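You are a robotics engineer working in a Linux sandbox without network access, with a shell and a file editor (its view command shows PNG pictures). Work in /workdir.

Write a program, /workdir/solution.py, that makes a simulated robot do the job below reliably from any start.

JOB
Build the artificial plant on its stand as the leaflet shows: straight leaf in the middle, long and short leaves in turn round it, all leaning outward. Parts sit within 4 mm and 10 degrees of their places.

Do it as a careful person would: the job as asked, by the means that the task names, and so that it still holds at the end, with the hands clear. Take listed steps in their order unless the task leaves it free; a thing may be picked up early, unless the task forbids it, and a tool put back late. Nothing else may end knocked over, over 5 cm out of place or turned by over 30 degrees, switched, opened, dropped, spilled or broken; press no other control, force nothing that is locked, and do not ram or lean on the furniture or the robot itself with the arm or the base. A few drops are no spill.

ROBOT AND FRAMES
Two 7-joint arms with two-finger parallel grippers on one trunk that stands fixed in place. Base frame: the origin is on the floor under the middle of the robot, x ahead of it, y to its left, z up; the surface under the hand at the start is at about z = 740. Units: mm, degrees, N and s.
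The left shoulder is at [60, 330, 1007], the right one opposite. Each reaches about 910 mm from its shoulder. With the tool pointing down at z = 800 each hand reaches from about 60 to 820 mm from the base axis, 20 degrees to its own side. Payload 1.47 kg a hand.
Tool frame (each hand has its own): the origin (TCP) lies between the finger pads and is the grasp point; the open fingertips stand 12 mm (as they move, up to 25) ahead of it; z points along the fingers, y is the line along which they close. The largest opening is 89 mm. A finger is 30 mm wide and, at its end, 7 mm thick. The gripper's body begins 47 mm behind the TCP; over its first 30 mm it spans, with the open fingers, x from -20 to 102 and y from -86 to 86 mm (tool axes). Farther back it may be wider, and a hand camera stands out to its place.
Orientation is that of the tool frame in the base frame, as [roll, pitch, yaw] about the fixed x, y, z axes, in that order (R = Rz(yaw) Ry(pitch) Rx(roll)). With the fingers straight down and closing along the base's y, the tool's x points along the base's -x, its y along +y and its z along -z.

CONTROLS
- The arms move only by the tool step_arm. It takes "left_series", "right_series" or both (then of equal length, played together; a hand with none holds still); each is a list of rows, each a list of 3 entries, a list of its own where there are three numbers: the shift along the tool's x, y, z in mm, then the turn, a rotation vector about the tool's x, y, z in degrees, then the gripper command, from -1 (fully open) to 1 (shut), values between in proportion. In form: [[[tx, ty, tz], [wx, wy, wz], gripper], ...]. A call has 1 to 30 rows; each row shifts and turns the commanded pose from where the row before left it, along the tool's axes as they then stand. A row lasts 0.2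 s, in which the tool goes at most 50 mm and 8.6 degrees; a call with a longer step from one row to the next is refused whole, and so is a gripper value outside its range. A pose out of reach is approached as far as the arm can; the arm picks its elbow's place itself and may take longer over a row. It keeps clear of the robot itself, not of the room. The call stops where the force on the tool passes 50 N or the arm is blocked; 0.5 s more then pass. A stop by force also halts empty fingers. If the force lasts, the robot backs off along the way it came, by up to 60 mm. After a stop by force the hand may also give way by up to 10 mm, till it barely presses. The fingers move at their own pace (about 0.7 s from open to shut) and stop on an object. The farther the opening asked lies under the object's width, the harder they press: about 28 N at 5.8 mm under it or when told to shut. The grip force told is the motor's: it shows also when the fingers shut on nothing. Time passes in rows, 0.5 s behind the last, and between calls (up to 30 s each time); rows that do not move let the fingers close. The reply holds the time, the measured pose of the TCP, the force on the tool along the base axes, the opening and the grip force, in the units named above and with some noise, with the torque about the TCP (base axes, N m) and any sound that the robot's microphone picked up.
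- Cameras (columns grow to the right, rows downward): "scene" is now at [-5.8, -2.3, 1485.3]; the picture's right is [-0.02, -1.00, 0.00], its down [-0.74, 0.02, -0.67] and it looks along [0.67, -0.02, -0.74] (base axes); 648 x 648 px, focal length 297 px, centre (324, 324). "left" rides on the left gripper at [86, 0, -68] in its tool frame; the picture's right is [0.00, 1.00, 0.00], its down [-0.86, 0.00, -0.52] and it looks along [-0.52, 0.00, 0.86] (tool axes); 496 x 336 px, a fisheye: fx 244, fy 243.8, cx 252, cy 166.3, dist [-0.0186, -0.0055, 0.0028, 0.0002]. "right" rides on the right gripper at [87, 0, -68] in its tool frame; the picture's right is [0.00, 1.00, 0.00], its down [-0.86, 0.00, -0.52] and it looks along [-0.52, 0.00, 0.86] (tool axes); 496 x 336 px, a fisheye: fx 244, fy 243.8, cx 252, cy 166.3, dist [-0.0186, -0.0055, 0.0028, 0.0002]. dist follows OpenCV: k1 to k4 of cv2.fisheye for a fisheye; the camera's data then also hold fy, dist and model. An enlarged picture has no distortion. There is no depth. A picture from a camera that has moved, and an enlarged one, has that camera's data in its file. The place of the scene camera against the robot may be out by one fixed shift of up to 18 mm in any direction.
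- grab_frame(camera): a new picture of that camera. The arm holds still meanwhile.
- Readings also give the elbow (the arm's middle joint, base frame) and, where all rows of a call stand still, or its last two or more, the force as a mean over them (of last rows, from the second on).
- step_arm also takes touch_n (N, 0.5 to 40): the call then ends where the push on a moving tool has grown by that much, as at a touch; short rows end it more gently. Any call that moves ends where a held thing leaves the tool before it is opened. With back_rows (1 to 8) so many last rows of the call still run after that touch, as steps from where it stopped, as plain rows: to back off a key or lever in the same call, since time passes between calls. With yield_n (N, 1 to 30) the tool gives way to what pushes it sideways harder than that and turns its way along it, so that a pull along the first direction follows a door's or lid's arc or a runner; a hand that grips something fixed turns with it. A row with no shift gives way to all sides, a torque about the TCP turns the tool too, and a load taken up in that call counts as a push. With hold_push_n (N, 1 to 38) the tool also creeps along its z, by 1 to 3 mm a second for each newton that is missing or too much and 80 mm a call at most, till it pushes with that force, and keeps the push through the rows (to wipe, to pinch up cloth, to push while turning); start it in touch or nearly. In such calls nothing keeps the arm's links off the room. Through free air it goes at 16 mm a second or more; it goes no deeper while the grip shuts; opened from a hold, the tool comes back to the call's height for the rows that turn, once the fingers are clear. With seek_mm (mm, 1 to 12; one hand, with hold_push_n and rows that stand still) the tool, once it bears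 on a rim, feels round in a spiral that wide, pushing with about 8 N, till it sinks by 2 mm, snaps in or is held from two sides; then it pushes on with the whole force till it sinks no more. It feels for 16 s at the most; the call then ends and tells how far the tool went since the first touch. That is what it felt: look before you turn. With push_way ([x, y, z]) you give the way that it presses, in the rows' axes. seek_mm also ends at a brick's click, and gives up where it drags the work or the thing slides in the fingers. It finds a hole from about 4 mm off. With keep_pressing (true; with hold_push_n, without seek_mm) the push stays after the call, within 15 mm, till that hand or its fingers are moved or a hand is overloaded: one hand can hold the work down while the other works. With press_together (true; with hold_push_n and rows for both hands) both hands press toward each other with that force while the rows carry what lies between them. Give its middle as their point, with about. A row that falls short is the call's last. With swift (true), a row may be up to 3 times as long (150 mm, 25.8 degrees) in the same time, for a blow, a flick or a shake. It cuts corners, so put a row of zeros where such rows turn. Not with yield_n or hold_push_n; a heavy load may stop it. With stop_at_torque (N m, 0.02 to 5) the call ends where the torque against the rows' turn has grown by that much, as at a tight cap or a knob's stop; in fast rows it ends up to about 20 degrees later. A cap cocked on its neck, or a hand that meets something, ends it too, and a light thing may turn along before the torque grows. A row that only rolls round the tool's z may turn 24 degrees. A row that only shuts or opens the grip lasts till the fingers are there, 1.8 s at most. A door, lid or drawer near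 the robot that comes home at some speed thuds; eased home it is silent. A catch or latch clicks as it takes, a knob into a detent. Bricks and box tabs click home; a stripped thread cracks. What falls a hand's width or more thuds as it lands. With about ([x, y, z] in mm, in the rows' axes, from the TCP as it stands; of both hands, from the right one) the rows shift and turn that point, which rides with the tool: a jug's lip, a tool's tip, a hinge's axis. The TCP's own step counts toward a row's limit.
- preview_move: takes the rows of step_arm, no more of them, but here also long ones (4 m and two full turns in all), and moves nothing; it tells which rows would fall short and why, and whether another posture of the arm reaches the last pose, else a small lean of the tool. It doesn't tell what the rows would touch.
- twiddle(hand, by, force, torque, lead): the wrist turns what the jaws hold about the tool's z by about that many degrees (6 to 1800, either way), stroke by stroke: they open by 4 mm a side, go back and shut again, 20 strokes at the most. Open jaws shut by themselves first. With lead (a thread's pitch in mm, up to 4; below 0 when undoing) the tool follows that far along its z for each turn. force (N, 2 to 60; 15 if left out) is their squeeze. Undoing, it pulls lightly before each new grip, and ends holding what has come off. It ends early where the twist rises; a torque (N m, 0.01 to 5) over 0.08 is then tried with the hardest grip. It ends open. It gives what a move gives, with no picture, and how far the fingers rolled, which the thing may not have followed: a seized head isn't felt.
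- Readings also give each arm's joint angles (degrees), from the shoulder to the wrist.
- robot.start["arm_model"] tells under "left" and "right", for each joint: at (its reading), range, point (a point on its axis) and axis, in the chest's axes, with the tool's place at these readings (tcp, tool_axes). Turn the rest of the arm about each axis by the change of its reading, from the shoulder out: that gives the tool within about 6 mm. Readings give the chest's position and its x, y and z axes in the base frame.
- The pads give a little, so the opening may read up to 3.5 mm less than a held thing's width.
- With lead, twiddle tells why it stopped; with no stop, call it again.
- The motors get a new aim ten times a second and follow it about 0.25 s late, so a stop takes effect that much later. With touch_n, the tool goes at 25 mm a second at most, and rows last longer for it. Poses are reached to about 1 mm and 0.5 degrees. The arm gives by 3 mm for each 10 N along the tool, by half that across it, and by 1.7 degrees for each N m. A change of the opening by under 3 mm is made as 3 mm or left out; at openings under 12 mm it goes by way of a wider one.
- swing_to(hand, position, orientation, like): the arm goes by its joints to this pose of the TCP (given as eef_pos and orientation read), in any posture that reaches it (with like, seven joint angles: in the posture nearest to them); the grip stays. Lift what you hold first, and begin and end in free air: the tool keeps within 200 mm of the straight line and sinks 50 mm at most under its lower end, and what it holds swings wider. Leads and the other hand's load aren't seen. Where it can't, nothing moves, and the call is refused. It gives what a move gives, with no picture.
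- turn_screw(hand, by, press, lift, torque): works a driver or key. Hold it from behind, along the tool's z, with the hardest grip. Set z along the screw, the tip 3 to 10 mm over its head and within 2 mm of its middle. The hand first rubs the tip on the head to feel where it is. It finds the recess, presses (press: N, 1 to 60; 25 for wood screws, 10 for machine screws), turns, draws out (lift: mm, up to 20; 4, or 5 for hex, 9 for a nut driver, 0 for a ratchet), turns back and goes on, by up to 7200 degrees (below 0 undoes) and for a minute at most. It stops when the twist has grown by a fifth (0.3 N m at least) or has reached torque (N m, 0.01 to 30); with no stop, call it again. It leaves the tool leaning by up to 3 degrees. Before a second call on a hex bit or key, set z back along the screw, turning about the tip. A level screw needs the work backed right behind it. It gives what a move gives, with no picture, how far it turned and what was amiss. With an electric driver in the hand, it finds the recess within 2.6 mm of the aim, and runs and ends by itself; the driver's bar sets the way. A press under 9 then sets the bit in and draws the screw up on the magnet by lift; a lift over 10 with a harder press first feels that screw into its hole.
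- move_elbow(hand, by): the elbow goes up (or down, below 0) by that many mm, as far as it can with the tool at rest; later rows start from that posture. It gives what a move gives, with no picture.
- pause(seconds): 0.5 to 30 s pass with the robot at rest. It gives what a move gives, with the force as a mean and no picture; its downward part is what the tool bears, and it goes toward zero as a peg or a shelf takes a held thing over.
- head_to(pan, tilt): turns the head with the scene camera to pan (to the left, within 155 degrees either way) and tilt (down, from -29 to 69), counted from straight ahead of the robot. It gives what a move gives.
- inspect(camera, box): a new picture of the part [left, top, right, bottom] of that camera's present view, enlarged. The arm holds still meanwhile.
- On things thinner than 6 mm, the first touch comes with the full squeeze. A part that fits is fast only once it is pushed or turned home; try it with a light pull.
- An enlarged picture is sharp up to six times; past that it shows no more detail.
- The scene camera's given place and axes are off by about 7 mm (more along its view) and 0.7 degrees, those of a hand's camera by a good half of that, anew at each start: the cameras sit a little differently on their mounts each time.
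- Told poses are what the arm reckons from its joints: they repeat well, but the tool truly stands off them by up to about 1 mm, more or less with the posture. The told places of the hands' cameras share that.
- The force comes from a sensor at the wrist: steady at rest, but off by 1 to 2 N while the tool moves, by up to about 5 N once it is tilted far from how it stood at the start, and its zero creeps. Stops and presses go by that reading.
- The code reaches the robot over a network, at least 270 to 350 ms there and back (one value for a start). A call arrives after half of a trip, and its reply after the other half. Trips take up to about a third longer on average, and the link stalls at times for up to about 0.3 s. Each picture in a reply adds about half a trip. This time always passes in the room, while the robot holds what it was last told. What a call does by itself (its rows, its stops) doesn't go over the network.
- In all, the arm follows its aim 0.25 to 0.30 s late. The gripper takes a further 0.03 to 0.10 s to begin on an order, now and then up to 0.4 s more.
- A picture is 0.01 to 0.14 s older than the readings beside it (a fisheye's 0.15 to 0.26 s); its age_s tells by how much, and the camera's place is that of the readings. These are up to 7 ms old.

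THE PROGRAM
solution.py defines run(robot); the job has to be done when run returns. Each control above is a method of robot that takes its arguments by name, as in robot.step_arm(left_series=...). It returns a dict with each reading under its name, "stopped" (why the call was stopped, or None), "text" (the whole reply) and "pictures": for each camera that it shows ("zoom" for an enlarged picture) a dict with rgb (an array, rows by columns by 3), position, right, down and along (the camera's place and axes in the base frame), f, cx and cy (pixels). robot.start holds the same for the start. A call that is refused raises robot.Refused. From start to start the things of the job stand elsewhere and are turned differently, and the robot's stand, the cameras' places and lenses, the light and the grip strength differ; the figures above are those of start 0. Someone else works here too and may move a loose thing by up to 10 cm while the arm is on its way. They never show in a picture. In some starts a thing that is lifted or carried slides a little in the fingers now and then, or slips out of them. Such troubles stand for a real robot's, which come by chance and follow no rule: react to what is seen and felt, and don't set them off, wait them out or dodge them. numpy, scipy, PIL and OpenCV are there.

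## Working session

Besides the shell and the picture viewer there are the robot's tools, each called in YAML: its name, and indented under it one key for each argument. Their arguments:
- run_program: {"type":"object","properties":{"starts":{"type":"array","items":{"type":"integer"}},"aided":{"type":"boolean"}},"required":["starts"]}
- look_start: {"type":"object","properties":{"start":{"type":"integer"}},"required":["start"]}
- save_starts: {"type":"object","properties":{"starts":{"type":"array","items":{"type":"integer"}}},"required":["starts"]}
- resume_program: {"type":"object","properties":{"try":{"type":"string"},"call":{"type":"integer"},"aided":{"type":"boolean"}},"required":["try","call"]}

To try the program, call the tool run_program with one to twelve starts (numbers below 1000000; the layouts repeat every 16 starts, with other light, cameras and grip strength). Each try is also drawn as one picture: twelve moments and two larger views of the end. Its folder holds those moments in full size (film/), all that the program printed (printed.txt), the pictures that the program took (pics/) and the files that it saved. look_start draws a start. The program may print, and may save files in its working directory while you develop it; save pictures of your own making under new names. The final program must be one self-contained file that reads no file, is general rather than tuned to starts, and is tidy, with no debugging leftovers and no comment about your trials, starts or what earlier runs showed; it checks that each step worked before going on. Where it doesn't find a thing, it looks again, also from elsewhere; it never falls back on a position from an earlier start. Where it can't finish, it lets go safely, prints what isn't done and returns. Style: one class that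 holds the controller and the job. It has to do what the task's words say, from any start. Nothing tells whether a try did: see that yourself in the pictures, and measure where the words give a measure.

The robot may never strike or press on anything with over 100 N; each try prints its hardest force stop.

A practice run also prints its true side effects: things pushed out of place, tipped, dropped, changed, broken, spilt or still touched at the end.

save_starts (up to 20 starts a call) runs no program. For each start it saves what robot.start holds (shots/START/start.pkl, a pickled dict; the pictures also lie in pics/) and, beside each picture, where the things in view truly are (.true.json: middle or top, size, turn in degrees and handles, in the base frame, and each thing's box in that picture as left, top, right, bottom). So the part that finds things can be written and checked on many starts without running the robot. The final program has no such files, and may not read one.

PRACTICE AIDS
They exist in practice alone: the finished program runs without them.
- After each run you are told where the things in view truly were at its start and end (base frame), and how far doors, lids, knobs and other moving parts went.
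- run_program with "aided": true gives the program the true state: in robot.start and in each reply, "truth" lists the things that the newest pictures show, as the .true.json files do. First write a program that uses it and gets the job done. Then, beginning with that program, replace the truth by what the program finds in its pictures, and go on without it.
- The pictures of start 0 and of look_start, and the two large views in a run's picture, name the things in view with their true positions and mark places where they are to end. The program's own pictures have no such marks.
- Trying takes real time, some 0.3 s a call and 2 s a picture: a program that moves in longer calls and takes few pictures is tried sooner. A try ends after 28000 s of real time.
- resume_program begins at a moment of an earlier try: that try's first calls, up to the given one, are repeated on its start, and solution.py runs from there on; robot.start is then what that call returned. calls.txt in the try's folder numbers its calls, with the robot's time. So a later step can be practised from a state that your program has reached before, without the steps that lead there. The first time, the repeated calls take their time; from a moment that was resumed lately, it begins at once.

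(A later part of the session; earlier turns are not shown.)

```bash
cd /workdir; cat dev/p3_eye.py
```

```text
    # Pictures

    @staticmethod
    def table_colour(rgb):
        light = np.log(cv2.blur(rgb.astype(np.float32), (5, 5)) + 12).reshape(-1, 3)
        light = light[light.sum(1) > np.percentile(light.sum(1), 65)]
        return np.median(light - light.mean(1, keepdims=True), 0)

    def snap(self, hand, box, skip=()):
        """An enlarged picture as maps of colours, with how near the robot and the things not skipped come in it."""
        shot = self.robot.inspect(camera=hand, box=[int(edge) for edge in box])["pictures"]["zoom"]
        light = np.log(cv2.GaussianBlur(shot["rgb"].astype(np.float32), (0, 0), 0.7) + 12) - self.white[hand]
        tint = light @ np.float32([-1.5, 2.5, -1])
        green, red = np.clip((tint - 0.1) / 0.45, 0, 1), np.clip(-tint / 0.3, 0, 1)
        warmth = light[..., 0] - light[..., 2]
        dark = -light.mean(2) / 0.6
        maps = {"green": green, "red": red, "dark": dark, "grey": dark - 2.5 * red,
                "wood": np.clip((warmth - 0.3) / 0.25, 0, 1) * (red < 0.5) * (green < 0.5)}
        told = facing(shot["position"], shot["along"], shot["right"])
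        view = SimpleNamespace(hand=hand, told=told, camera=told @ self.mount[hand], maps=maps, focal=shot["f"],
                               centre=np.array([shot["cx"], shot["cy"]]) - 0.5, size=light.shape[:2])
        view.robot = np.vstack([self.body(OTHER[hand]), carried(self.tool(hand), gripper(self.state[hand + "_grip_width"])[:-len(HAND)])])
        return self.shade(view, skip)

    def shade(self, view, names):
        """Notes in a view how near the robot and all but the named things come, and blots out the green of those things."""
        others = {name: thing for name, thing in self.things.items() if name not in names}
        solid = [as_balls(self.cloud(name), 2.5 if thing.kind in BLADES else 5) for name, thing in others.items()]
        green = [as_balls(apply(thing.T, thing.shape.green), 2.2) for thing in others.values() if thing.kind in (*BLADES, "disc")]
        view.depth = np.full(view.size, 1e4, np.float32)
        for balls, share in ((np.vstack([view.robot, *solid]), 1), (np.vstack([np.zeros((0, 4)), *green]), 0)):
            pixels, depths = self.project(view, balls[:, :3])
            radii = balls[:, 3] * view.focal / np.maximum(depths, 1)
            inside = (depths > 25) & (abs(pixels - view.size[0] / 2).max(1) < view.size[0] / 2 + radii)
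            for k in sorted(np.flatnonzero(inside), key=lambda k: -depths[k]):
                cv2.circle(view.depth, (int(pixels[k, 0]), int(pixels[k, 1])), int(radii[k] + 1), float(share * depths[k]), -1)
        return view

    @staticmethod
    def project(view, points):
        back = inverse(view.camera).astype(points.dtype)
        local = (points.reshape(-1, 3) @ back[:3, :3].T + back[:3, 3]).reshape(points.shape)
        return local[..., :2] * (view.focal / np.maximum(local[..., 2:], 1)) + view.centre.astype(points.dtype), local[..., 2]

    def sample(self, view, colour, points):
        """The colour's value at a table of points; not a number where they are hidden or outside the picture."""
        pixels, depths = self.project(view, points)
        pixels = pixels.astype(np.float32)
        values = cv2.remap(view.maps[colour], pixels, None, cv2.INTER_LINEAR, borderValue=np.nan)
        values[depths > cv2.remap(view.depth, pixels, None, cv2.INTER_NEAREST) + 12] = np.nan
        return values

    def blend(self, views, colour, points, least=1):
        """The colour's mean over the views that show each point, if there are enough of them."""
        values = np.array([self.sample(view, colour, points) for view in views])
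        seen = np.isfinite(values).sum(0)
        return np.where(seen >= least, np.nansum(values, 0) / np.maximum(seen, 1), np.nan).astype(np.float32)

    def peek(self, hand, point, radius, skip=()):
        """A picture of a point's surroundings from where the hand is."""
        local = apply(inverse(self.tool(hand) @ CAMERA), point)
        distance = np.linalg.norm(local)
        middle = np.array([252, 166]) + 242 * np.arccos(local[2] / distance) * unit(local[:2])
        half = max(244 * np.arctan(radius / distance), 30)
        middle = np.clip(middle, 30, [466, 306])
        return self.snap(hand, np.clip(np.r_[middle - half, middle + half], 0, [496, 336, 496, 336]), skip)

    def look(self, hand, point, radius, skip=(), ways=(-Z,), distance=270.0, earlier=(), roll=None):
        """Takes the hand's camera to where it sees the point well, nearly along one of the ways and not as earlier."""
        ways, count = unit(ways), 240
        rays = unit(ways[self.random.integers(len(ways), size=count)]
                    + self.random.normal(size=(count, 3)) * self.random.uniform(0, 0.6, (count, 1)))
        ranges = distance * self.random.uniform(1, 1.4, count)
        tools = np.array([facing(point - ray * far, ray, heading(self.random.uniform(0, 7)))
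                          for ray, far in zip(rays, ranges)]) @ pose(turn=-10 * DEG * X) @ inverse(CAMERA)
        postures, cost = self.plan(hand, tools[:, None])
        postures = postures[:, 0]
        sight = self.room(hand, skip, table=False)(as_balls(point - rays[:, None] * np.arange(22, distance, 10)[:, None], 0))
        cost += 0.3 * abs(postures - self.joints(hand)).max(1) * (roll is None) + ranges / distance
        cost += 3 * np.arccos(np.minimum((rays @ ways.T).max(1), 1)) + np.maximum(16 - sight, 0) / 4
        if roll is not None:
            cost += abs(postures[:, 6] - roll)
        for view in earlier:
            cost += 4 * np.exp((rays @ unit(point - view.camera[:3, 3]) - 1) / 0.1)
        cost[(self.posture_gap(hand, postures, self.room(hand)) < 22) | (rays[:, 2] > -0.35)] = np.inf
        for k in np.argsort(cost)[:4]:
            if np.isfinite(cost[k]) and self.travel(hand, postures[k]):
                return [self.peek(hand, point, radius, skip)]
        return []

    def look_round(self, point, radius, skip=(), count=2, distance=270.0):
        """Pictures of a point's surroundings from several sides, by the nearer hand."""
        hand, views = nearer_hand(point), []
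        self.park(OTHER[hand])
        for _ in range(count):
            views += self.look(hand, point, radius, skip, [heading(k) / 2 - Z for k in range(6)], distance, views)
        return views

    # Fitting shapes to pictures

    @staticmethod
    def outline(view, edges):
        """The points of a shape's outline in a view, and the outward direction at each."""
        rays = edges[:, 0] - view.camera[:3, 3]
        first, second = np.einsum("nij,nj->in", edges[:, 1:], rays)
        on = first * second < 0
        return edges[on, 0], unit(edges[on, 1] * abs(second[on, None]) + edges[on, 2] * abs(first[on, None]))

    def borders(self, view, colour, edges, span):
        """Where the colour ends near each outline point that shows: point, direction, offset, contrast, span searched."""
        points, ways = self.outline(view, edges)
        span = np.hypot(span, 3.5 * np.linalg.norm(edges[0, 0] - view.camera[:3, 3]) / view.focal)
        steps = np.linspace(-span, span, 17)
        values = self.sample(view, colour, points[:, None] + ways[:, None] * steps[:, None])
        shown = np.isfinite(values[:, 6:11]).all(1)
        falls = np.nan_to_num(values[shown, :-2] - values[shown, 2:])
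        beside = abs(np.arange(15) - np.argmax(falls * (1 - 0.5 * (steps[1:-1] / span) ** 2), 1)[:, None])
        weights = np.maximum(falls, 0) ** 2 * (beside <= 2)
        offsets = weights @ steps[1:-1] / (weights.sum(1) + 1e-9)
        contrast = np.clip((falls * (beside <= 3)).sum(1) / 1.6, 0, 1)
        return np.column_stack([points[shown], ways[shown], offsets, contrast, np.full(len(offsets), span)])

    def fit(self, shape, T, views, spans, slack, frame=None):
        """The pose near T at which the shape's outline lies on the pictures' borders, and how much of it does."""
        for span in spans:
            edges, axes = placed(T, shape.edges), pose(T[:3, 3]) if frame is None else frame
            found = np.vstack([self.borders(view, shape.colour, edges, span) for view in views])
            points, ways = apply(inverse(axes), found[:, :3]), found[:, 3:6] @ axes[:3, :3]
            offsets, contrast, searched = found[:, 6:].T
            J = np.hstack([ways, np.cross(points, ways)]) * slack / searched[:, None]
            offsets, change = offsets / searched, np.zeros(6)
            for _ in range(3):
                weights = contrast ** 2 / (1 + (5 * (offsets - J @ change)) ** 2)
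                change = np.linalg.solve(J.T @ (J * weights[:, None]) + np.eye(6) / 4, J.T @ (weights * offsets))
            T = moved(T, axes, change * slack)
        return T, (contrast * np.exp(-(3 * offsets) ** 2)).sum() / (len(offsets) + 15)

    def scan(self, kind, T, views, span):
        """The level shift and turn of an upright thing at which its outline has the most contrast."""
        shape, found = SHAPES[kind], []
        shifts = grid(*[np.arange(-span, span + 1, 2)] * 2, [0]).astype(np.float32)[:, None]
        for angle in np.arange(-0.5, 0.5, 1 / 20) * SYMMETRY[kind] if kind in SYMMETRY else [0]:
            turned, total = T @ pose(turn=angle * Z), 0
            for view in views:
                points, ways = (part[::len(part) // 100 + 1] for part in self.outline(view, placed(turned, shape.edges)))
                inner, outer = (self.sample(view, shape.colour, shifts + np.float32(points + ways * k)) for k in (-1.5, 1.5))
                total = total + np.nansum(np.minimum(inner - outer, 0.8), 1)
            found.append((total.max(), shifted(turned, shifts[total.argmax(), 0])))
        return max(found, key=lambda each: each[0])[1]

    def showing(self, views, point, most=5):
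        """The views that show the point's surroundings, the nearest first."""
        probes = point + circle(25, 0, 6)[None]
        views = [view for view in views if np.isfinite(self.sample(view, "dark", probes)).mean() > 0.6]
        return sorted(views, key=lambda view: np.linalg.norm(view.camera[:3, 3] - point))[:most]

    # Finding things

    def enter(self, name, kind, T, shape=None):
        self.things[name] = SimpleNamespace(kind=kind, shape=shape or SHAPES[kind], T=T, hand=None, hold=None, done=False)
        self.put(name, T)

    def find_table(self, views):
        """How far inside the table's edge each cell lies."""
        dark = self.blend(views, "dark", CELLS)
        bright = ndimage.binary_opening(dark < np.nanpercentile(dark, 40) + 1, iterations=2)
        labels = ndimage.label(bright & (self.blend(views, "green", CELLS) < 0.15))[0]
        top = labels == np.bincount(labels[labels > 0]).argmax()
        inside = cv2.fillConvexPoly(np.zeros(top.shape, np.uint8), cv2.convexHull(np.argwhere(top)[:, ::-1]), 1)
        self.inset = ndimage.distance_transform_edt(np.pad(inside, 1))[1:-1, 1:-1] * CELL

    def find_upright(self, kind, views, alone=False):
        """Looks all over the table for the stand, the pot, the weight or the disc; alone judges by single views."""
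        height, rings = TARGETS[kind]
        radius, score, layers = np.hypot(*np.mgrid[-30:31, -30:31]) * CELL, 0, {}
        for colour, inner, outer, weight in rings:
            if colour not in layers:
                layer = self.blend(views, colour, CELLS + np.float32(height * Z))
                layers[colour] = np.nan_to_num(layer, nan=np.nanmedian(layer))
            ring = np.float32((radius >= inner) & (radius <= outer))
            score = score + weight * cv2.filter2D(layers[colour], -1, ring / ring.sum())
        peaks = (score == ndimage.maximum_filter(score, 15)) & (self.inset > 25)
        found = [(None, 0)]
        guesses = [pose(cell + (kind == "disc") * DISC_HEIGHT * Z) for cell in CELLS[peaks][np.argsort(-score[peaks])[:12]]]
        if kind in SEATS and kind == self.remaining()[0]:
            guesses.append(self.seats(kind)[0])
        for T in guesses:
            near = self.showing(views, T[:3, 3] + (kind != "disc") * height * Z, 1 if alone else 4)
            if near:
                found.append(self.fit(SHAPES[kind], self.scan(kind, T, near, 14 if alone else 6), near, [3, 1, 1], FLAT))
        T, match = max(found, key=lambda each: each[1])
        self.log(kind, [round(f[1], 2) for f in found[1:]])
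        if match > 0.25:
            self.enter(kind, kind, T)

    def find_leaflet(self, views):
        places, found = CELLS[len(CELLS) // 2::2, ::2], []
        for angle in np.arange(-24, 25, 4) * DEG:
            T = pose(turn=angle * Z)
            score = sum(cv2.blur(np.nan_to_num(self.blend(views, colour, places + np.float32(apply(T, board(across, up))))), (2, 2))
                        for colour, across, up in PRINT)
            found.append((score.max(), shifted(T, places.reshape(-1, 3)[score.argmax()])))
        match, T = max(found, key=lambda each: each[0])
        self.log("leaflet", match)
        if match > 0.35 * len(PRINT):
            self.enter("leaflet", "leaflet", T)

    def find_racks(self, views):
        wood = ndimage.binary_opening(self.blend(views, "wood", CELLS + np.float32(RACK_HEIGHT * Z)) > 0.6, iterations=2)
        labels, count = ndimage.label(ndimage.binary_closing(wood, np.ones((13, 13))) & (self.inset > 0))
        for label in range(1, count + 1):
            if (labels == label).sum() * CELL ** 2 > 3000:
                middle, size, angle = cv2.minAreaRect(CELLS[labels == label][:, :2].copy())
                rack = rack_shape(max(175 if max(size) < 200 else 230, max(size) - 8), max(60, min(size) - 8))
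                T = pose([*middle, TABLE], (angle + 90 * (size[0] < size[1])) * DEG * Z)
                T, match = self.fit(rack, T, views, [5, 3, 2, 2], FLAT)
                self.log("rack", np.round(size), T[:3, 3], yaw_of(T) / DEG, match)
                self.enter(f"rack {label}", "rack", T, rack)

    def green_space(self, views):
        """The points of space that are green in nearly every view that shows them."""
        cells, points = CELLS[self.inset > 0], []
        for height in np.arange(4, 215, 4):
            layer = (cells + np.float32(height * Z))[:len(cells) // 100 * 100].reshape(-1, 100, 3)
            points.append(layer[self.blend(views, "green", layer, 2) > 0.68])
        points = self.random.permutation(np.vstack(points).astype(float))[:30000]
        for name, thing in self.things.items():
            if thing.kind == "disc" or thing.kind == "leaflet" or thing.done:
                points = points[cKDTree(self.cloud(name)).query(points)[0] > (6 if thing.kind == "disc" else 16)]
        return points

    def streak(self, points):
        """Which of the points lie along the best straight run of them, low ones counting most."""
        worth = np.exp((TABLE - points[:, 2]) / 40) + 0.1
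        ends = points[self.random.choice(len(points), (2, 4000), p=worth / worth.sum())]
        ends = ends[:, abs(np.linalg.norm(ends[1] - ends[0], axis=1) - 90) < 60][:, :250]
        best = np.linalg.norm(points - points[0], axis=1) < 20
        for start, end in zip(*ends):
            relative = points - (start + end) / 2
            along = relative @ unit(end - start)
            near = ((relative ** 2).sum(1) - along ** 2 < 14 ** 2) & (abs(along) < 130)
            if worth @ near > worth @ best:
                runs = ndimage.label(np.histogram(along[near], 26, (-130, 130))[0])[0]
                run = runs[np.clip((along + 130) // 10, 0, 25).astype(int)]
                near &= run == np.bincount(run[near]).argmax()
                best = near if worth @ near > worth @ best else best
        return best

    def best_fit(self, guesses, views, slack=FREE, frame=None):
        """The kind, pose and match of the guess that fits best."""
        fits = [(kind, T, 0) for kind, T in guesses]
        for spans, keep in (([12, 8, 5], 10), ([5, 4, 3, 2], 3), ([2, 1.5, 1.5, 1.5], 1)):
            fits = [(kind, *self.fit(SHAPES[kind], T, views, spans, slack, frame)) for kind, T, _ in fits]
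            fits = [(kind, T, match - max(TABLE - 3 - apply(T, SHAPES[kind].cloud)[:, 2].min(), 0) / 40) for kind, T, match in fits]
            fits = sorted(fits, key=lambda each: -each[2])[:keep]
        return fits[0]

    @staticmethod
    def leaf_guesses(middle, axis, shifts):
        """Leaves of all kinds along an axis through this middle, both ways round and in several turns about it."""
        for kind in BLADES:
            chord = facing(midrib(kind, 0.42)[:3, 3], midrib(kind, 1)[:3, 3] + PEG * Z, X)
            for way, roll, shift in grid([1, -1], np.arange(0, 360, 60) * DEG, shifts):
                yield kind, facing(middle, way * axis, np.cross(axis, Z + 0.2 * X)) @ pose(shift * Z, roll * Z) @ inverse(chord)

    def enter_leaf(self, kind, T, views):
        """Notes a leaf, and gives a function that rids points of those that it accounts for in these views."""
        name = next(name for name in (f"{kind} leaf {k}" for k in (1, 2, 3)) if name not in self.things)
        self.enter(name, kind, T)
        rays = [(view.camera[:3, 3], cKDTree(unit(self.cloud(name) - view.camera[:3, 3]))) for view in views]
        return lambda points: points[np.mean([tree.query(unit(points - eye))[0] < 0.012 for eye, tree in rays], 0) < 0.45]

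    def find_leaves(self, views, earlier):
        """Explains the green in the views by leaves: the plain ones first, then others by closer looks, then the rest."""
        points = self.green_space([self.shade(view, ()) for view in views])
        for least, looks, shifts in ((0.54, 0, 1), (0.54, 2, 3), (0.45, 0, 3), (0.33, 0, 3)):
            untried = points
            for _ in range(6 if looks else 12):
                if len(untried) < 30 or not set(BLADES) & set(self.missing()):
                    break
                run = self.streak(untried)
                middle = untried[run].mean(0)
                axis = np.linalg.svd(untried[run] - middle, full_matrices=False)[2][0]
                if looks and run.sum() > 60:
                    views = views + self.look_round(middle, 130, count=looks, distance=330)
                near = self.showing([self.shade(view, ()) for view in self.showing(views, middle, 6)], middle, 5)
                guesses = [*self.leaf_guesses(middle, axis, [0, -35, 35][:shifts]),
                           *[(leaf.kind, leaf.T) for leaf in earlier if np.linalg.norm(apply(leaf.T, 60 * Z) - middle) < 80]]
                kind, T, match = self.best_fit(guesses, near) if near else (None, None, 0)
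                self.log("leaf", least, looks, len(untried), run.sum(), middle.round(), axis.round(2), len(near), kind, round(match, 2))
                if match > least and kind in self.missing():
                    points, untried = map(self.enter_leaf(kind, T, near), (points, untried))
                else:
                    untried = untried[~run]

    def named(self, kind):
        return [name for name, thing in self.things.items() if thing.kind == kind]

    # Calibration of the hands' cameras

    def disc_marks(self, view, T):
        """Where the six slots of a disc near T show in a view, or None."""
        T = self.fit(SHAPES["disc"], self.scan("disc", T, [view], 16), [view], [3, 2], FLAT)[0]
        T, match = self.fit(SHAPES["disc"], T, [view], [2, 1, 0.5, 0.5], FREE / 3)
        return self.project(view, apply(T, circle(SLOT_RADIUS, 0, 6)))[0] if match > 0.35 else None

    def adjust(self, batches):
        """The cameras' places on their mounts, and the disc's in each batch of views, that agree best; and the misfit."""
        def errors(x):
            mounts, rows = {hand: pose(x[k:k + 3], x[k + 3:k + 6]) for hand, k in zip(SIDE, (0, 6))}, []
            for (T, views), change in zip(batches, x[12:].reshape(-1, 6)):
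                slots = apply(T @ pose(change[:3], change[3:]), circle(SLOT_RADIUS, 0, 6))
                for view in views:
                    view.camera = view.told @ mounts[view.hand]
                    pixels, depths = self.project(view, slots)
                    error = (pixels - view.marks) * depths[:, None] / view.focal
                    rows += [error.mean(0) / 0.6, (error - error.mean(0)).ravel() / 0.15]
            return np.concatenate(rows + [x / scale])
        scale = np.concatenate([[4, 4, 4, 0.01, 0.01, 0.01]] * 2 + [[50, 50, 2, 0.02, 0.02, 1]] * len(batches))
        x = least_squares(errors, 0 * scale, x_scale=scale).x
        last = errors(x)[:-len(x)].reshape(-1, 14)[-len(batches[-1][1]):]
        mounts = {hand: pose(x[k:k + 3], x[k + 3:k + 6]) for hand, k in zip(SIDE, (0, 6))}
        return mounts, batches[-1][0] @ pose(x[-6:-3], x[-3:]), 0.6 * np.sqrt(np.mean(last[:, :2] ** 2))
```

```bash
cd /workdir; sed -n 1,330p dev/p4_job.py
```

```text
    def calibrate(self, distance):
        """Looks at the disc from several sides with both hands, and takes the cameras' places and the disc's from that."""
        disc, views = self.things["disc"], []
        for hand in SIDE:
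            self.park(OTHER[hand])
            own = []
            for roll in np.radians([-130, -45, 45, 130]):
                own += self.look(hand, disc.T[:3, 3], 76, ["disc"], distance=distance, earlier=own, roll=roll)
            views += own
        for view in views:
            view.marks = self.disc_marks(view, disc.T)
        views = [view for view in views if view.marks is not None]
        self.require(all(sum(view.hand == hand for view in views) > 2 for hand in SIDE), "the disc is not where it was seen")
        mounts, T, misfit = self.adjust(self.batches + [(disc.T, views)])
        self.log("calibrate", len(views), misfit, T[:3, 3], T[:3, 2] / DEG, [(m[:3, 3], turn_of(m) / DEG) for m in mounts.values()])
        self.require(misfit < 1.1, "the views of the disc disagree")
        self.mount, disc.T = mounts, T
        for view in views:
            del view.maps, view.depth
        self.batches.append((T, views))

    # The survey

    def survey(self, spread):
        """Pictures the table from above, and finds anew everything that is not yet built in."""
        views, loose = [], [name for name, thing in self.things.items() if not thing.done]
        for hand in SIDE:
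            self.park(hand)
        for hand in SIDE:
            self.park(OTHER[hand])
            for x, y, z, slant in STATIONS:
                place = np.array([x, y * SIDE[hand], z]) + spread * self.random.uniform(-1, 1, 3) * [1, 1, 0.4]
                if self.reach(hand, facing(place, [slant, 0, -1], -Y) @ inverse(CAMERA)):
                    views += [self.snap(hand, tile, loose) for tile in TILES]
        self.require(len(views) > 6, "the table could not be surveyed")
        self.floor = TABLE + 215
        leaves = [thing for thing in map(self.things.pop, loose) if thing.kind in BLADES]
        if self.inset is None:
            self.find_table(views)
        self.find_leaflet(views)
        if not self.batches:
            self.find_upright("disc", views, alone=True)
            self.require("disc" in self.things, "the disc was not found")
            self.calibrate(330)
            del self.things["disc"]
            for view in views:
                view.camera = view.told @ self.mount[view.hand]
            self.find_leaflet(views)
        for kind in TARGETS:
            if kind not in self.things:
                self.find_upright(kind, views)
        self.find_racks(views)
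        self.find_leaves(views, leaves)
        self.floor = TABLE

    def missing(self):
        return [kind for kind in dict.fromkeys(STEPS) if len(self.named(kind)) < STEPS.count(kind)]

    def remaining(self):
        steps = list(STEPS)
        for thing in self.things.values():
            if thing.done:
                steps.remove(thing.kind)
        return steps

    def undo(self, kind):
        """Notes that the parts of this kind, and all that come after them, are no longer known to sit right."""
        for thing in self.things.values():
            thing.done &= thing.kind not in STEPS[STEPS.index(kind):]

    def middle(self, name):
        """The middle of a thing and the radius of a ball round it."""
        cloud = self.cloud(name)
        middle = (cloud.min(0) + cloud.max(0)) / 2
        return middle, np.linalg.norm(cloud - middle, axis=1).max()

    def refit(self, name, views, slack=FREE):
        """Fits a thing anew to these views, and tells whether it is there."""
        if not views:
            return False
        thing, views = self.things[name], [self.shade(view, [name]) for view in views]
        frame = self.tool(thing.hand) if thing.hand else pose(self.middle(name)[0])
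        guesses = [(thing.kind, moved(thing.T, frame, change)) for change in self.random.normal(size=(12, 6)) * slack / 2.5]
        T, match = self.fit(thing.shape, thing.T, views, [4, 3, 2, 1.5, 1.5], slack, frame)
        _, other, rival = self.best_fit(guesses, views, slack, frame)
        if rival > 1.1 * match:
            T, match = other, rival
        self.log("refit", name, len(views), round(match, 2), (T - thing.T)[:3, 3], apart(T, thing.T)[1] / DEG)
        if match > 0.22:
            self.put(name, T)
        return match > 0.22

    def put(self, name, T):
        """Notes where a thing is."""
        thing = self.things[name]
        thing.T = shifted(T, max(TABLE - apply(T, thing.shape.cloud)[:, 2].min(), 0) * Z)
        if thing.hand:
            thing.hold = inverse(self.tool(thing.hand)) @ thing.T

    def examine(self, name):
        """Looks at a part closely from two sides, and notes where it is and whether it sits in its place."""
        thing, (middle, radius) = self.things[name], self.middle(name)
        loose_leaf = thing.kind in BLADES and not self.seated(name)
        views = self.look_round(middle, radius + (50 if loose_leaf else 15), [name])
        if loose_leaf:
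            self.find_leaves(views, [self.things.pop(name)])
            there = name in self.things
        elif thing.T[2, 3] > TABLE + 35:
            there = self.refit(name, views, FREE / 2)
        else:
            thing.T = self.scan(thing.kind, thing.T, views, 14) if views else thing.T
            there = self.refit(name, views, FLAT)
        self.require(there, f"the {name} is not where it was thought to be")
        if self.seated(name) and name in SEATS:
            thing.T = self.seats(name)[0]
            if name == "disc":
                self.calibrate(220)
            else:
                self.refit(name, views, FLAT / 5 * [1, 1, 0, 0, 0, 0])
        self.things[name].done = self.seated(name)

    # The places of the parts

    def choose_site(self):
        """Where to build: near the front of the table, where both hands reach from above and little is in the way."""
        cells = CELLS[::2, ::2][self.inset[::2, ::2] > 100]
        cost = np.hypot(cells[:, 0] - 350, 2 * cells[:, 1]) / 50
        for name, thing in self.things.items():
            if name != "stand":
                distances = cKDTree(self.cloud(name)[:, :2]).query(cells[:, :2])[0]
                cost += (distances < SITE_RADIUS + 6) * (1.5 if thing.kind in STEPS else 100)
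        return cells[np.argmin(cost)].astype(float)

    def seats(self, kind):
        """The poses that are right for a part of this kind and not yet taken."""
        if kind in BLADES:
            taken = [thing.T for thing in self.things.values() if thing.done and thing.kind == kind]
            return np.array([T for T in self.things["disc"].T @ leaf_seats(kind) if all(apart(T, leaf)[0] > 15 for leaf in taken)])
        yaw = yaw_of(self.things["stand"].T)
        if kind == "stand":
            return np.array([pose(self.site, (yaw + turn) * Z) for turn in np.radians([0, -20, 20])])
        base, height, _ = SEATS[kind]
        turns = np.radians(np.arange(0, 360, 60 if kind == "disc" else 15))
        return np.array([pose(self.things[base].T[:3, 3] + height * Z, (yaw + turn) * Z) for turn in turns])

    def seated(self, name):
        """Whether a part sits in a place that is right for it, on all that belongs under it."""
        thing, due = self.things[name], self.remaining()[0]
        if thing.kind != due and not (thing.kind in BLADES and due in BLADES):
            return False
        play = 15 if name == "stand" else 7 if thing.kind in BLADES else 4
        return any(close(T, thing.T, play, 10) and abs(T - thing.T)[2, 3] < 3 for T in self.seats(thing.kind))

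    # Taking and putting

    @staticmethod
    def require(condition, trouble):
        if not condition:
            raise Trouble(trouble)

    def grasp_options(self, name):
        """The tool poses that may take a thing, their costs, and the openings before the grip."""
        thing = self.things[name]
        if thing.kind in TARGETS:
            poses, costs = upright_grasps(thing.kind)
            return thing.T @ poses, costs, np.full(len(poses), GRIPS[thing.kind][0])
        poses, costs, ends = COLLAR_GRASPS
        upward = np.arctan2(thing.T[2, 1], thing.T[2, 0])
        poses = pose(turn=(upward - ROLL_STEP * round(upward / ROLL_STEP)) * Z) @ poses
        poses, costs, ends = (column[(thing.T @ poses)[:, 2, 2] < -0.4] for column in (poses, costs, ends))
        blade = cKDTree(thing.shape.cloud[thing.shape.cloud[:, 2] > 36])
        balls = carried(poses, gripper(18)[gripper(18)[:, 3] > 8])
        clear = (blade.query(balls[..., :3])[0] - balls[..., 3]).min(1) > 2
        poses, openings = poses[clear], GRIPS[thing.kind][0] + (ends[clear] - 12) / 2
        costs = costs[clear] + 4 * (self.hands_gap(thing.kind, poses).max(1) < 18)
        poses, costs, openings = np.vstack([poses, poses]), np.r_[costs, costs + 1.5], np.r_[openings, openings - 8]
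        if thing.T[2, 2] > 0.9:
            poses, costs, openings = np.vstack([poses, blade_grasps(thing.kind)]), np.r_[costs, 0, 0], np.r_[openings, 26, 26]
        return thing.T @ poses, costs, openings

    @staticmethod
    def hands_gap(kind, grasps):
        """The gap between a hand at each of these grasps on a leaf and the other hand at each grasp on its blade."""
        first, gaps = carried(grasps, gripper(34)[gripper(34)[:, 3] > 6]), []
        for second in carried(blade_grasps(kind), gripper(26)):
            distances = cdist(first[..., :3].reshape(-1, 3), second[:, :3]) - second[:, 3]
            gaps.append((distances.min(1).reshape(first.shape[:2]) - first[..., 3]).min(1))
        return np.column_stack(gaps)

    def choose_grasp(self, name):
        """The best way to take a thing, with its cost, or None."""
        poses, costs, openings = self.grasp_options(name)
        best = None
        for hand in SIDE:
            other = self.body(OTHER[hand], self.rest[OTHER[hand]])
            gap, cost = self.room(hand, [name], other, table=False), np.full(len(poses), np.inf)
            for opening in set(openings):
                balls = carried(poses, gripper(opening))
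                some = np.flatnonzero((openings == opening) & (underside(balls) > TABLE + 0.8))
                gaps = np.min([gap(carried(poses[some] @ pose(-back * Z), gripper(opening))) for back in (0, 20, 60)], 0)
                cost[some] = np.where(gaps > self.caution, costs[some] + 3 * np.exp(-gaps / 3), np.inf)
            some = np.flatnonzero(np.isfinite(cost))
            if not len(some):
                continue
            tracks = np.stack([poses[some], poses[some] @ pose(-60 * Z), shifted(poses[some], 45 * Z)], 1)
            postures, strain = self.plan(hand, tracks)
            strain[self.room(hand, (), other)(self.arm_balls(hand, postures[:, 0])) < 10] = np.inf
            k = np.argmin(strain + cost[some])
            total = strain[k] + cost[some[k]]
            if np.isfinite(total) and (best is None or total < best.cost):
                best = SimpleNamespace(hand=hand, cost=total, opening=openings[some[k]], posture=postures[k, 1],
                                       pose=inverse(self.things[name].T) @ poses[some[k]])
        return best

    def holds(self, hand):
        return self.state[hand + "_grip_width"] > 0.8 and self.opening[hand] == 0

    def take(self, name, grasp):
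        thing, hand = self.things[name], grasp.hand
        planned = thing.T
        self.log("grasp", name, hand, grasp.cost, grasp.opening, (thing.T @ grasp.pose)[:3, 2], np.degrees(grasp.posture))
        self.park(OTHER[hand])
        self.jaws(hand, grasp.opening)
        self.require(self.travel(hand, grasp.posture), f"the way to the {name} is blocked")
        there = self.refit(name, [self.peek(hand, *self.middle(name), [name])], FLAT / 10)
        self.require(there and close(thing.T, planned, 6, 6), f"the {name} has moved")
        goal = thing.T @ grasp.pose
        if self.move(hand, goal @ pose(-35 * Z), 4, touch_n=5):
            self.move(hand, goal, 2.5, touch_n=4)
        if not close(self.tool(hand), goal, 3.5, 3):
            self.caution = min(self.caution + 3, 9)
            raise Trouble(f"the fingers met something on their way to the {name}")
        over_table = underside(carried(self.tool(hand), gripper(grasp.opening))) - TABLE
        if over_table < 4.5 and thing.kind in BLADES and not self.state["stopped"]:
            self.move(hand, shifted(self.tool(hand), -(over_table + 1.5) * Z), 0.6, touch_n=2.5)
        width = self.jaws(hand, 0)
        self.require(GRIPS[thing.kind][1] < width < GRIPS[thing.kind][2], f"the fingers missed the {name}")
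        thing.hand, thing.hold = hand, inverse(self.tool(hand)) @ thing.T
        self.move(hand, shifted(goal, 45 * Z), 12)
        self.require(self.holds(hand), f"the {name} slipped out")
        self.caution = 0.0

    def bring(self, name, goals, height, skip=()):
        """Carries a held thing to this height over the best of these poses, and tells which that is."""
        hand = self.things[name].hand
        tools = goals @ inverse(self.things[name].hold)
        postures, cost = self.plan(hand, np.stack([shifted(tools, height * Z), tools, tools @ pose(-55 * Z)], 1))
        gaps = np.minimum(self.room(hand, table=False)(carried(tools, gripper(self.state[hand + "_grip_width"] + 14))),
                          self.room(hand, skip, table=False)(carried(tools, self.hand_balls(hand))))
        cost += np.where(gaps > 1, 2 * np.exp(-abs(gaps) / 25), np.inf) + 0.5 * abs(postures[:, 0] - self.joints(hand)).max(1)
        k = np.argmin(cost)
        self.require(np.isfinite(cost[k]), f"the {name} cannot be put down from this grip")
        self.require(self.travel(hand, postures[k, 0]) and self.holds(hand), f"the {name} was not brought to its place")
        return goals[k]

    def lower(self, name, goal):
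        """Lowers a held thing to a pose till it bears on something, and tells how far above that pose it stopped."""
        thing = self.things[name]
        tool, height = goal @ inverse(thing.hold), (thing.T - goal)[2, 3]
        self.move(thing.hand, shifted(tool, height * Z))
        if self.move(thing.hand, shifted(tool, min(height, 8) * Z), 2.5, touch_n=4):
            self.move(thing.hand, shifted(tool, -5 * Z), 1.0, touch_n=4)
        self.require(self.holds(thing.hand), f"the {name} slipped out")
        self.log("above", (thing.T - goal)[2, 3])
        return (thing.T - goal)[2, 3]

    def let_go(self, hand, back=60.0, wider=16.0):
        if not self.opening[hand]:
            self.jaws(hand, self.state[hand + "_grip_width"] + wider)
        for thing in self.things.values():
            thing.hand = None if thing.hand == hand else thing.hand
        self.move(hand, self.tool(hand) @ pose(-back * Z), 15)

    def set_aside(self, name):
        """Lays a held thing down on a free part of the table, away from the plant."""
        thing, cells, goals = self.things[name], CELLS[self.inset > 125], []
        others = cKDTree(np.vstack([self.cloud(other) for other in self.things if other != name])[:, :2])
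        cells = cells[(np.linalg.norm(cells - self.site, axis=1) > 220) & (cells[:, 0] < 680) & (cells[:, 1] * SIDE[thing.hand] > -200)]
        cells = cells[others.query(cells[:, :2])[0] > 45]
        for cell in self.random.choice(cells, 800):
            T = pose(turn=self.random.uniform(0, 7) * Z)
            if thing.kind in BLADES:
                T = T @ pose(turn=self.random.normal(size=3) * [0.6, 0.6, 0]) @ pose(turn=np.pi * X) @ thing.hold
            cloud = apply(T, thing.shape.cloud)
            lowest = min(cloud[:, 2].min(), underside(carried(T @ inverse(thing.hold), gripper(36))) - 1)
            shift = cell - [*cloud.mean(0)[:2], lowest]
            space = others.query((cloud[::5] + shift)[:, :2], distance_upper_bound=60)[0].min()
            if space > 15:
                goals.append((cloud[:, 2].max() - lowest - min(space, 60) / 2, shifted(T, shift)))
        self.require(goals, f"there is no free place for the {name}")
        goals.sort(key=lambda each: each[0])
        self.lower(name, self.bring(name, np.array([T for _, T in goals[:100]]), 45))
        self.let_go(thing.hand)

    def awkwardness(self, name, poses):
        """How hard a leaf would be to grip, and to push on, at each of these poses."""
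        others = cKDTree(np.vstack([self.cloud(other) for other in self.things if other != name]))
        collars, axes = poses[:, :3, 3], poses[:, :3, 2]
        rays = (collars - np.array([arm.points[0] for arm in self.arms.values()])[:, None]) * [1, 1, 0]
        beyond = (np.linalg.norm(rays, axis=2) - 715 - 85 * (unit(rays) * axes).sum(2) ** 2).min(0)
        far = np.linalg.norm(rays + 50 * axes * [1, 1, 0], axis=2).min(0) - 820
        return np.maximum(beyond, 0) / 15 + np.maximum(far, 0) / 5 + np.maximum(60 - others.query(collars)[0], 0) / 6

    def sliding(self, name, starts, ways, on_blade, gyration, cone):
        """A leaf's poses after each 10 mm of a fingertip's strokes; points of the table's plane are complex numbers."""
        thing = self.things[name]
        centre = apply(thing.T, midrib(thing.kind, 0.2)[:3, 3])
        rim, starts = (self.cloud(name)[::3] - centre) @ PLANE, starts - centre @ PLANE
        passed = 1e3 * np.outer(on_blade, thing.shape.cloud[::3, 2] > 20)
        shift, turn = 0 * starts, 1 + 0 * starts
        for step in range(1, 81):
            finger = (starts + 2 * step * ways - shift) / turn
            arm = rim[(abs(rim - finger[:, None]) + passed).argmin(1)]
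            normal = (arm - finger) / abs(arm - finger)
            force = gyration ** 2 * ways / turn + arm * (ways / turn * arm.conj()).real
            force = normal * np.exp(1j * np.clip(np.angle(force / normal), -cone, cone))
            spin = (force * arm.conj()).imag / gyration ** 2
            amount = np.maximum(9 - abs(arm - finger), 0) / np.maximum(((force + 1j * spin * arm) / normal).real, 0.5)
            shift, turn = shift + amount * force * turn, turn * np.exp(1j * amount * spin)
            if step % 5 == 0:
                poses = np.tile(np.eye(4), (len(starts), 1, 1))
                poses[:, :3, :3] = Rotation.from_rotvec(np.outer(np.angle(turn), Z)).as_matrix()
                poses[:, :3, 3] = centre + level(shift)
                yield poses @ shifted(thing.T, -centre)

    def strokes(self, name):
        """Strokes of a fingertip, from beside a leaf or from its blade against its collar, that make it easier to grip.

        Each is given as start, shift and the leaf's pose after it, the best first, judged by two ways of sliding.
```

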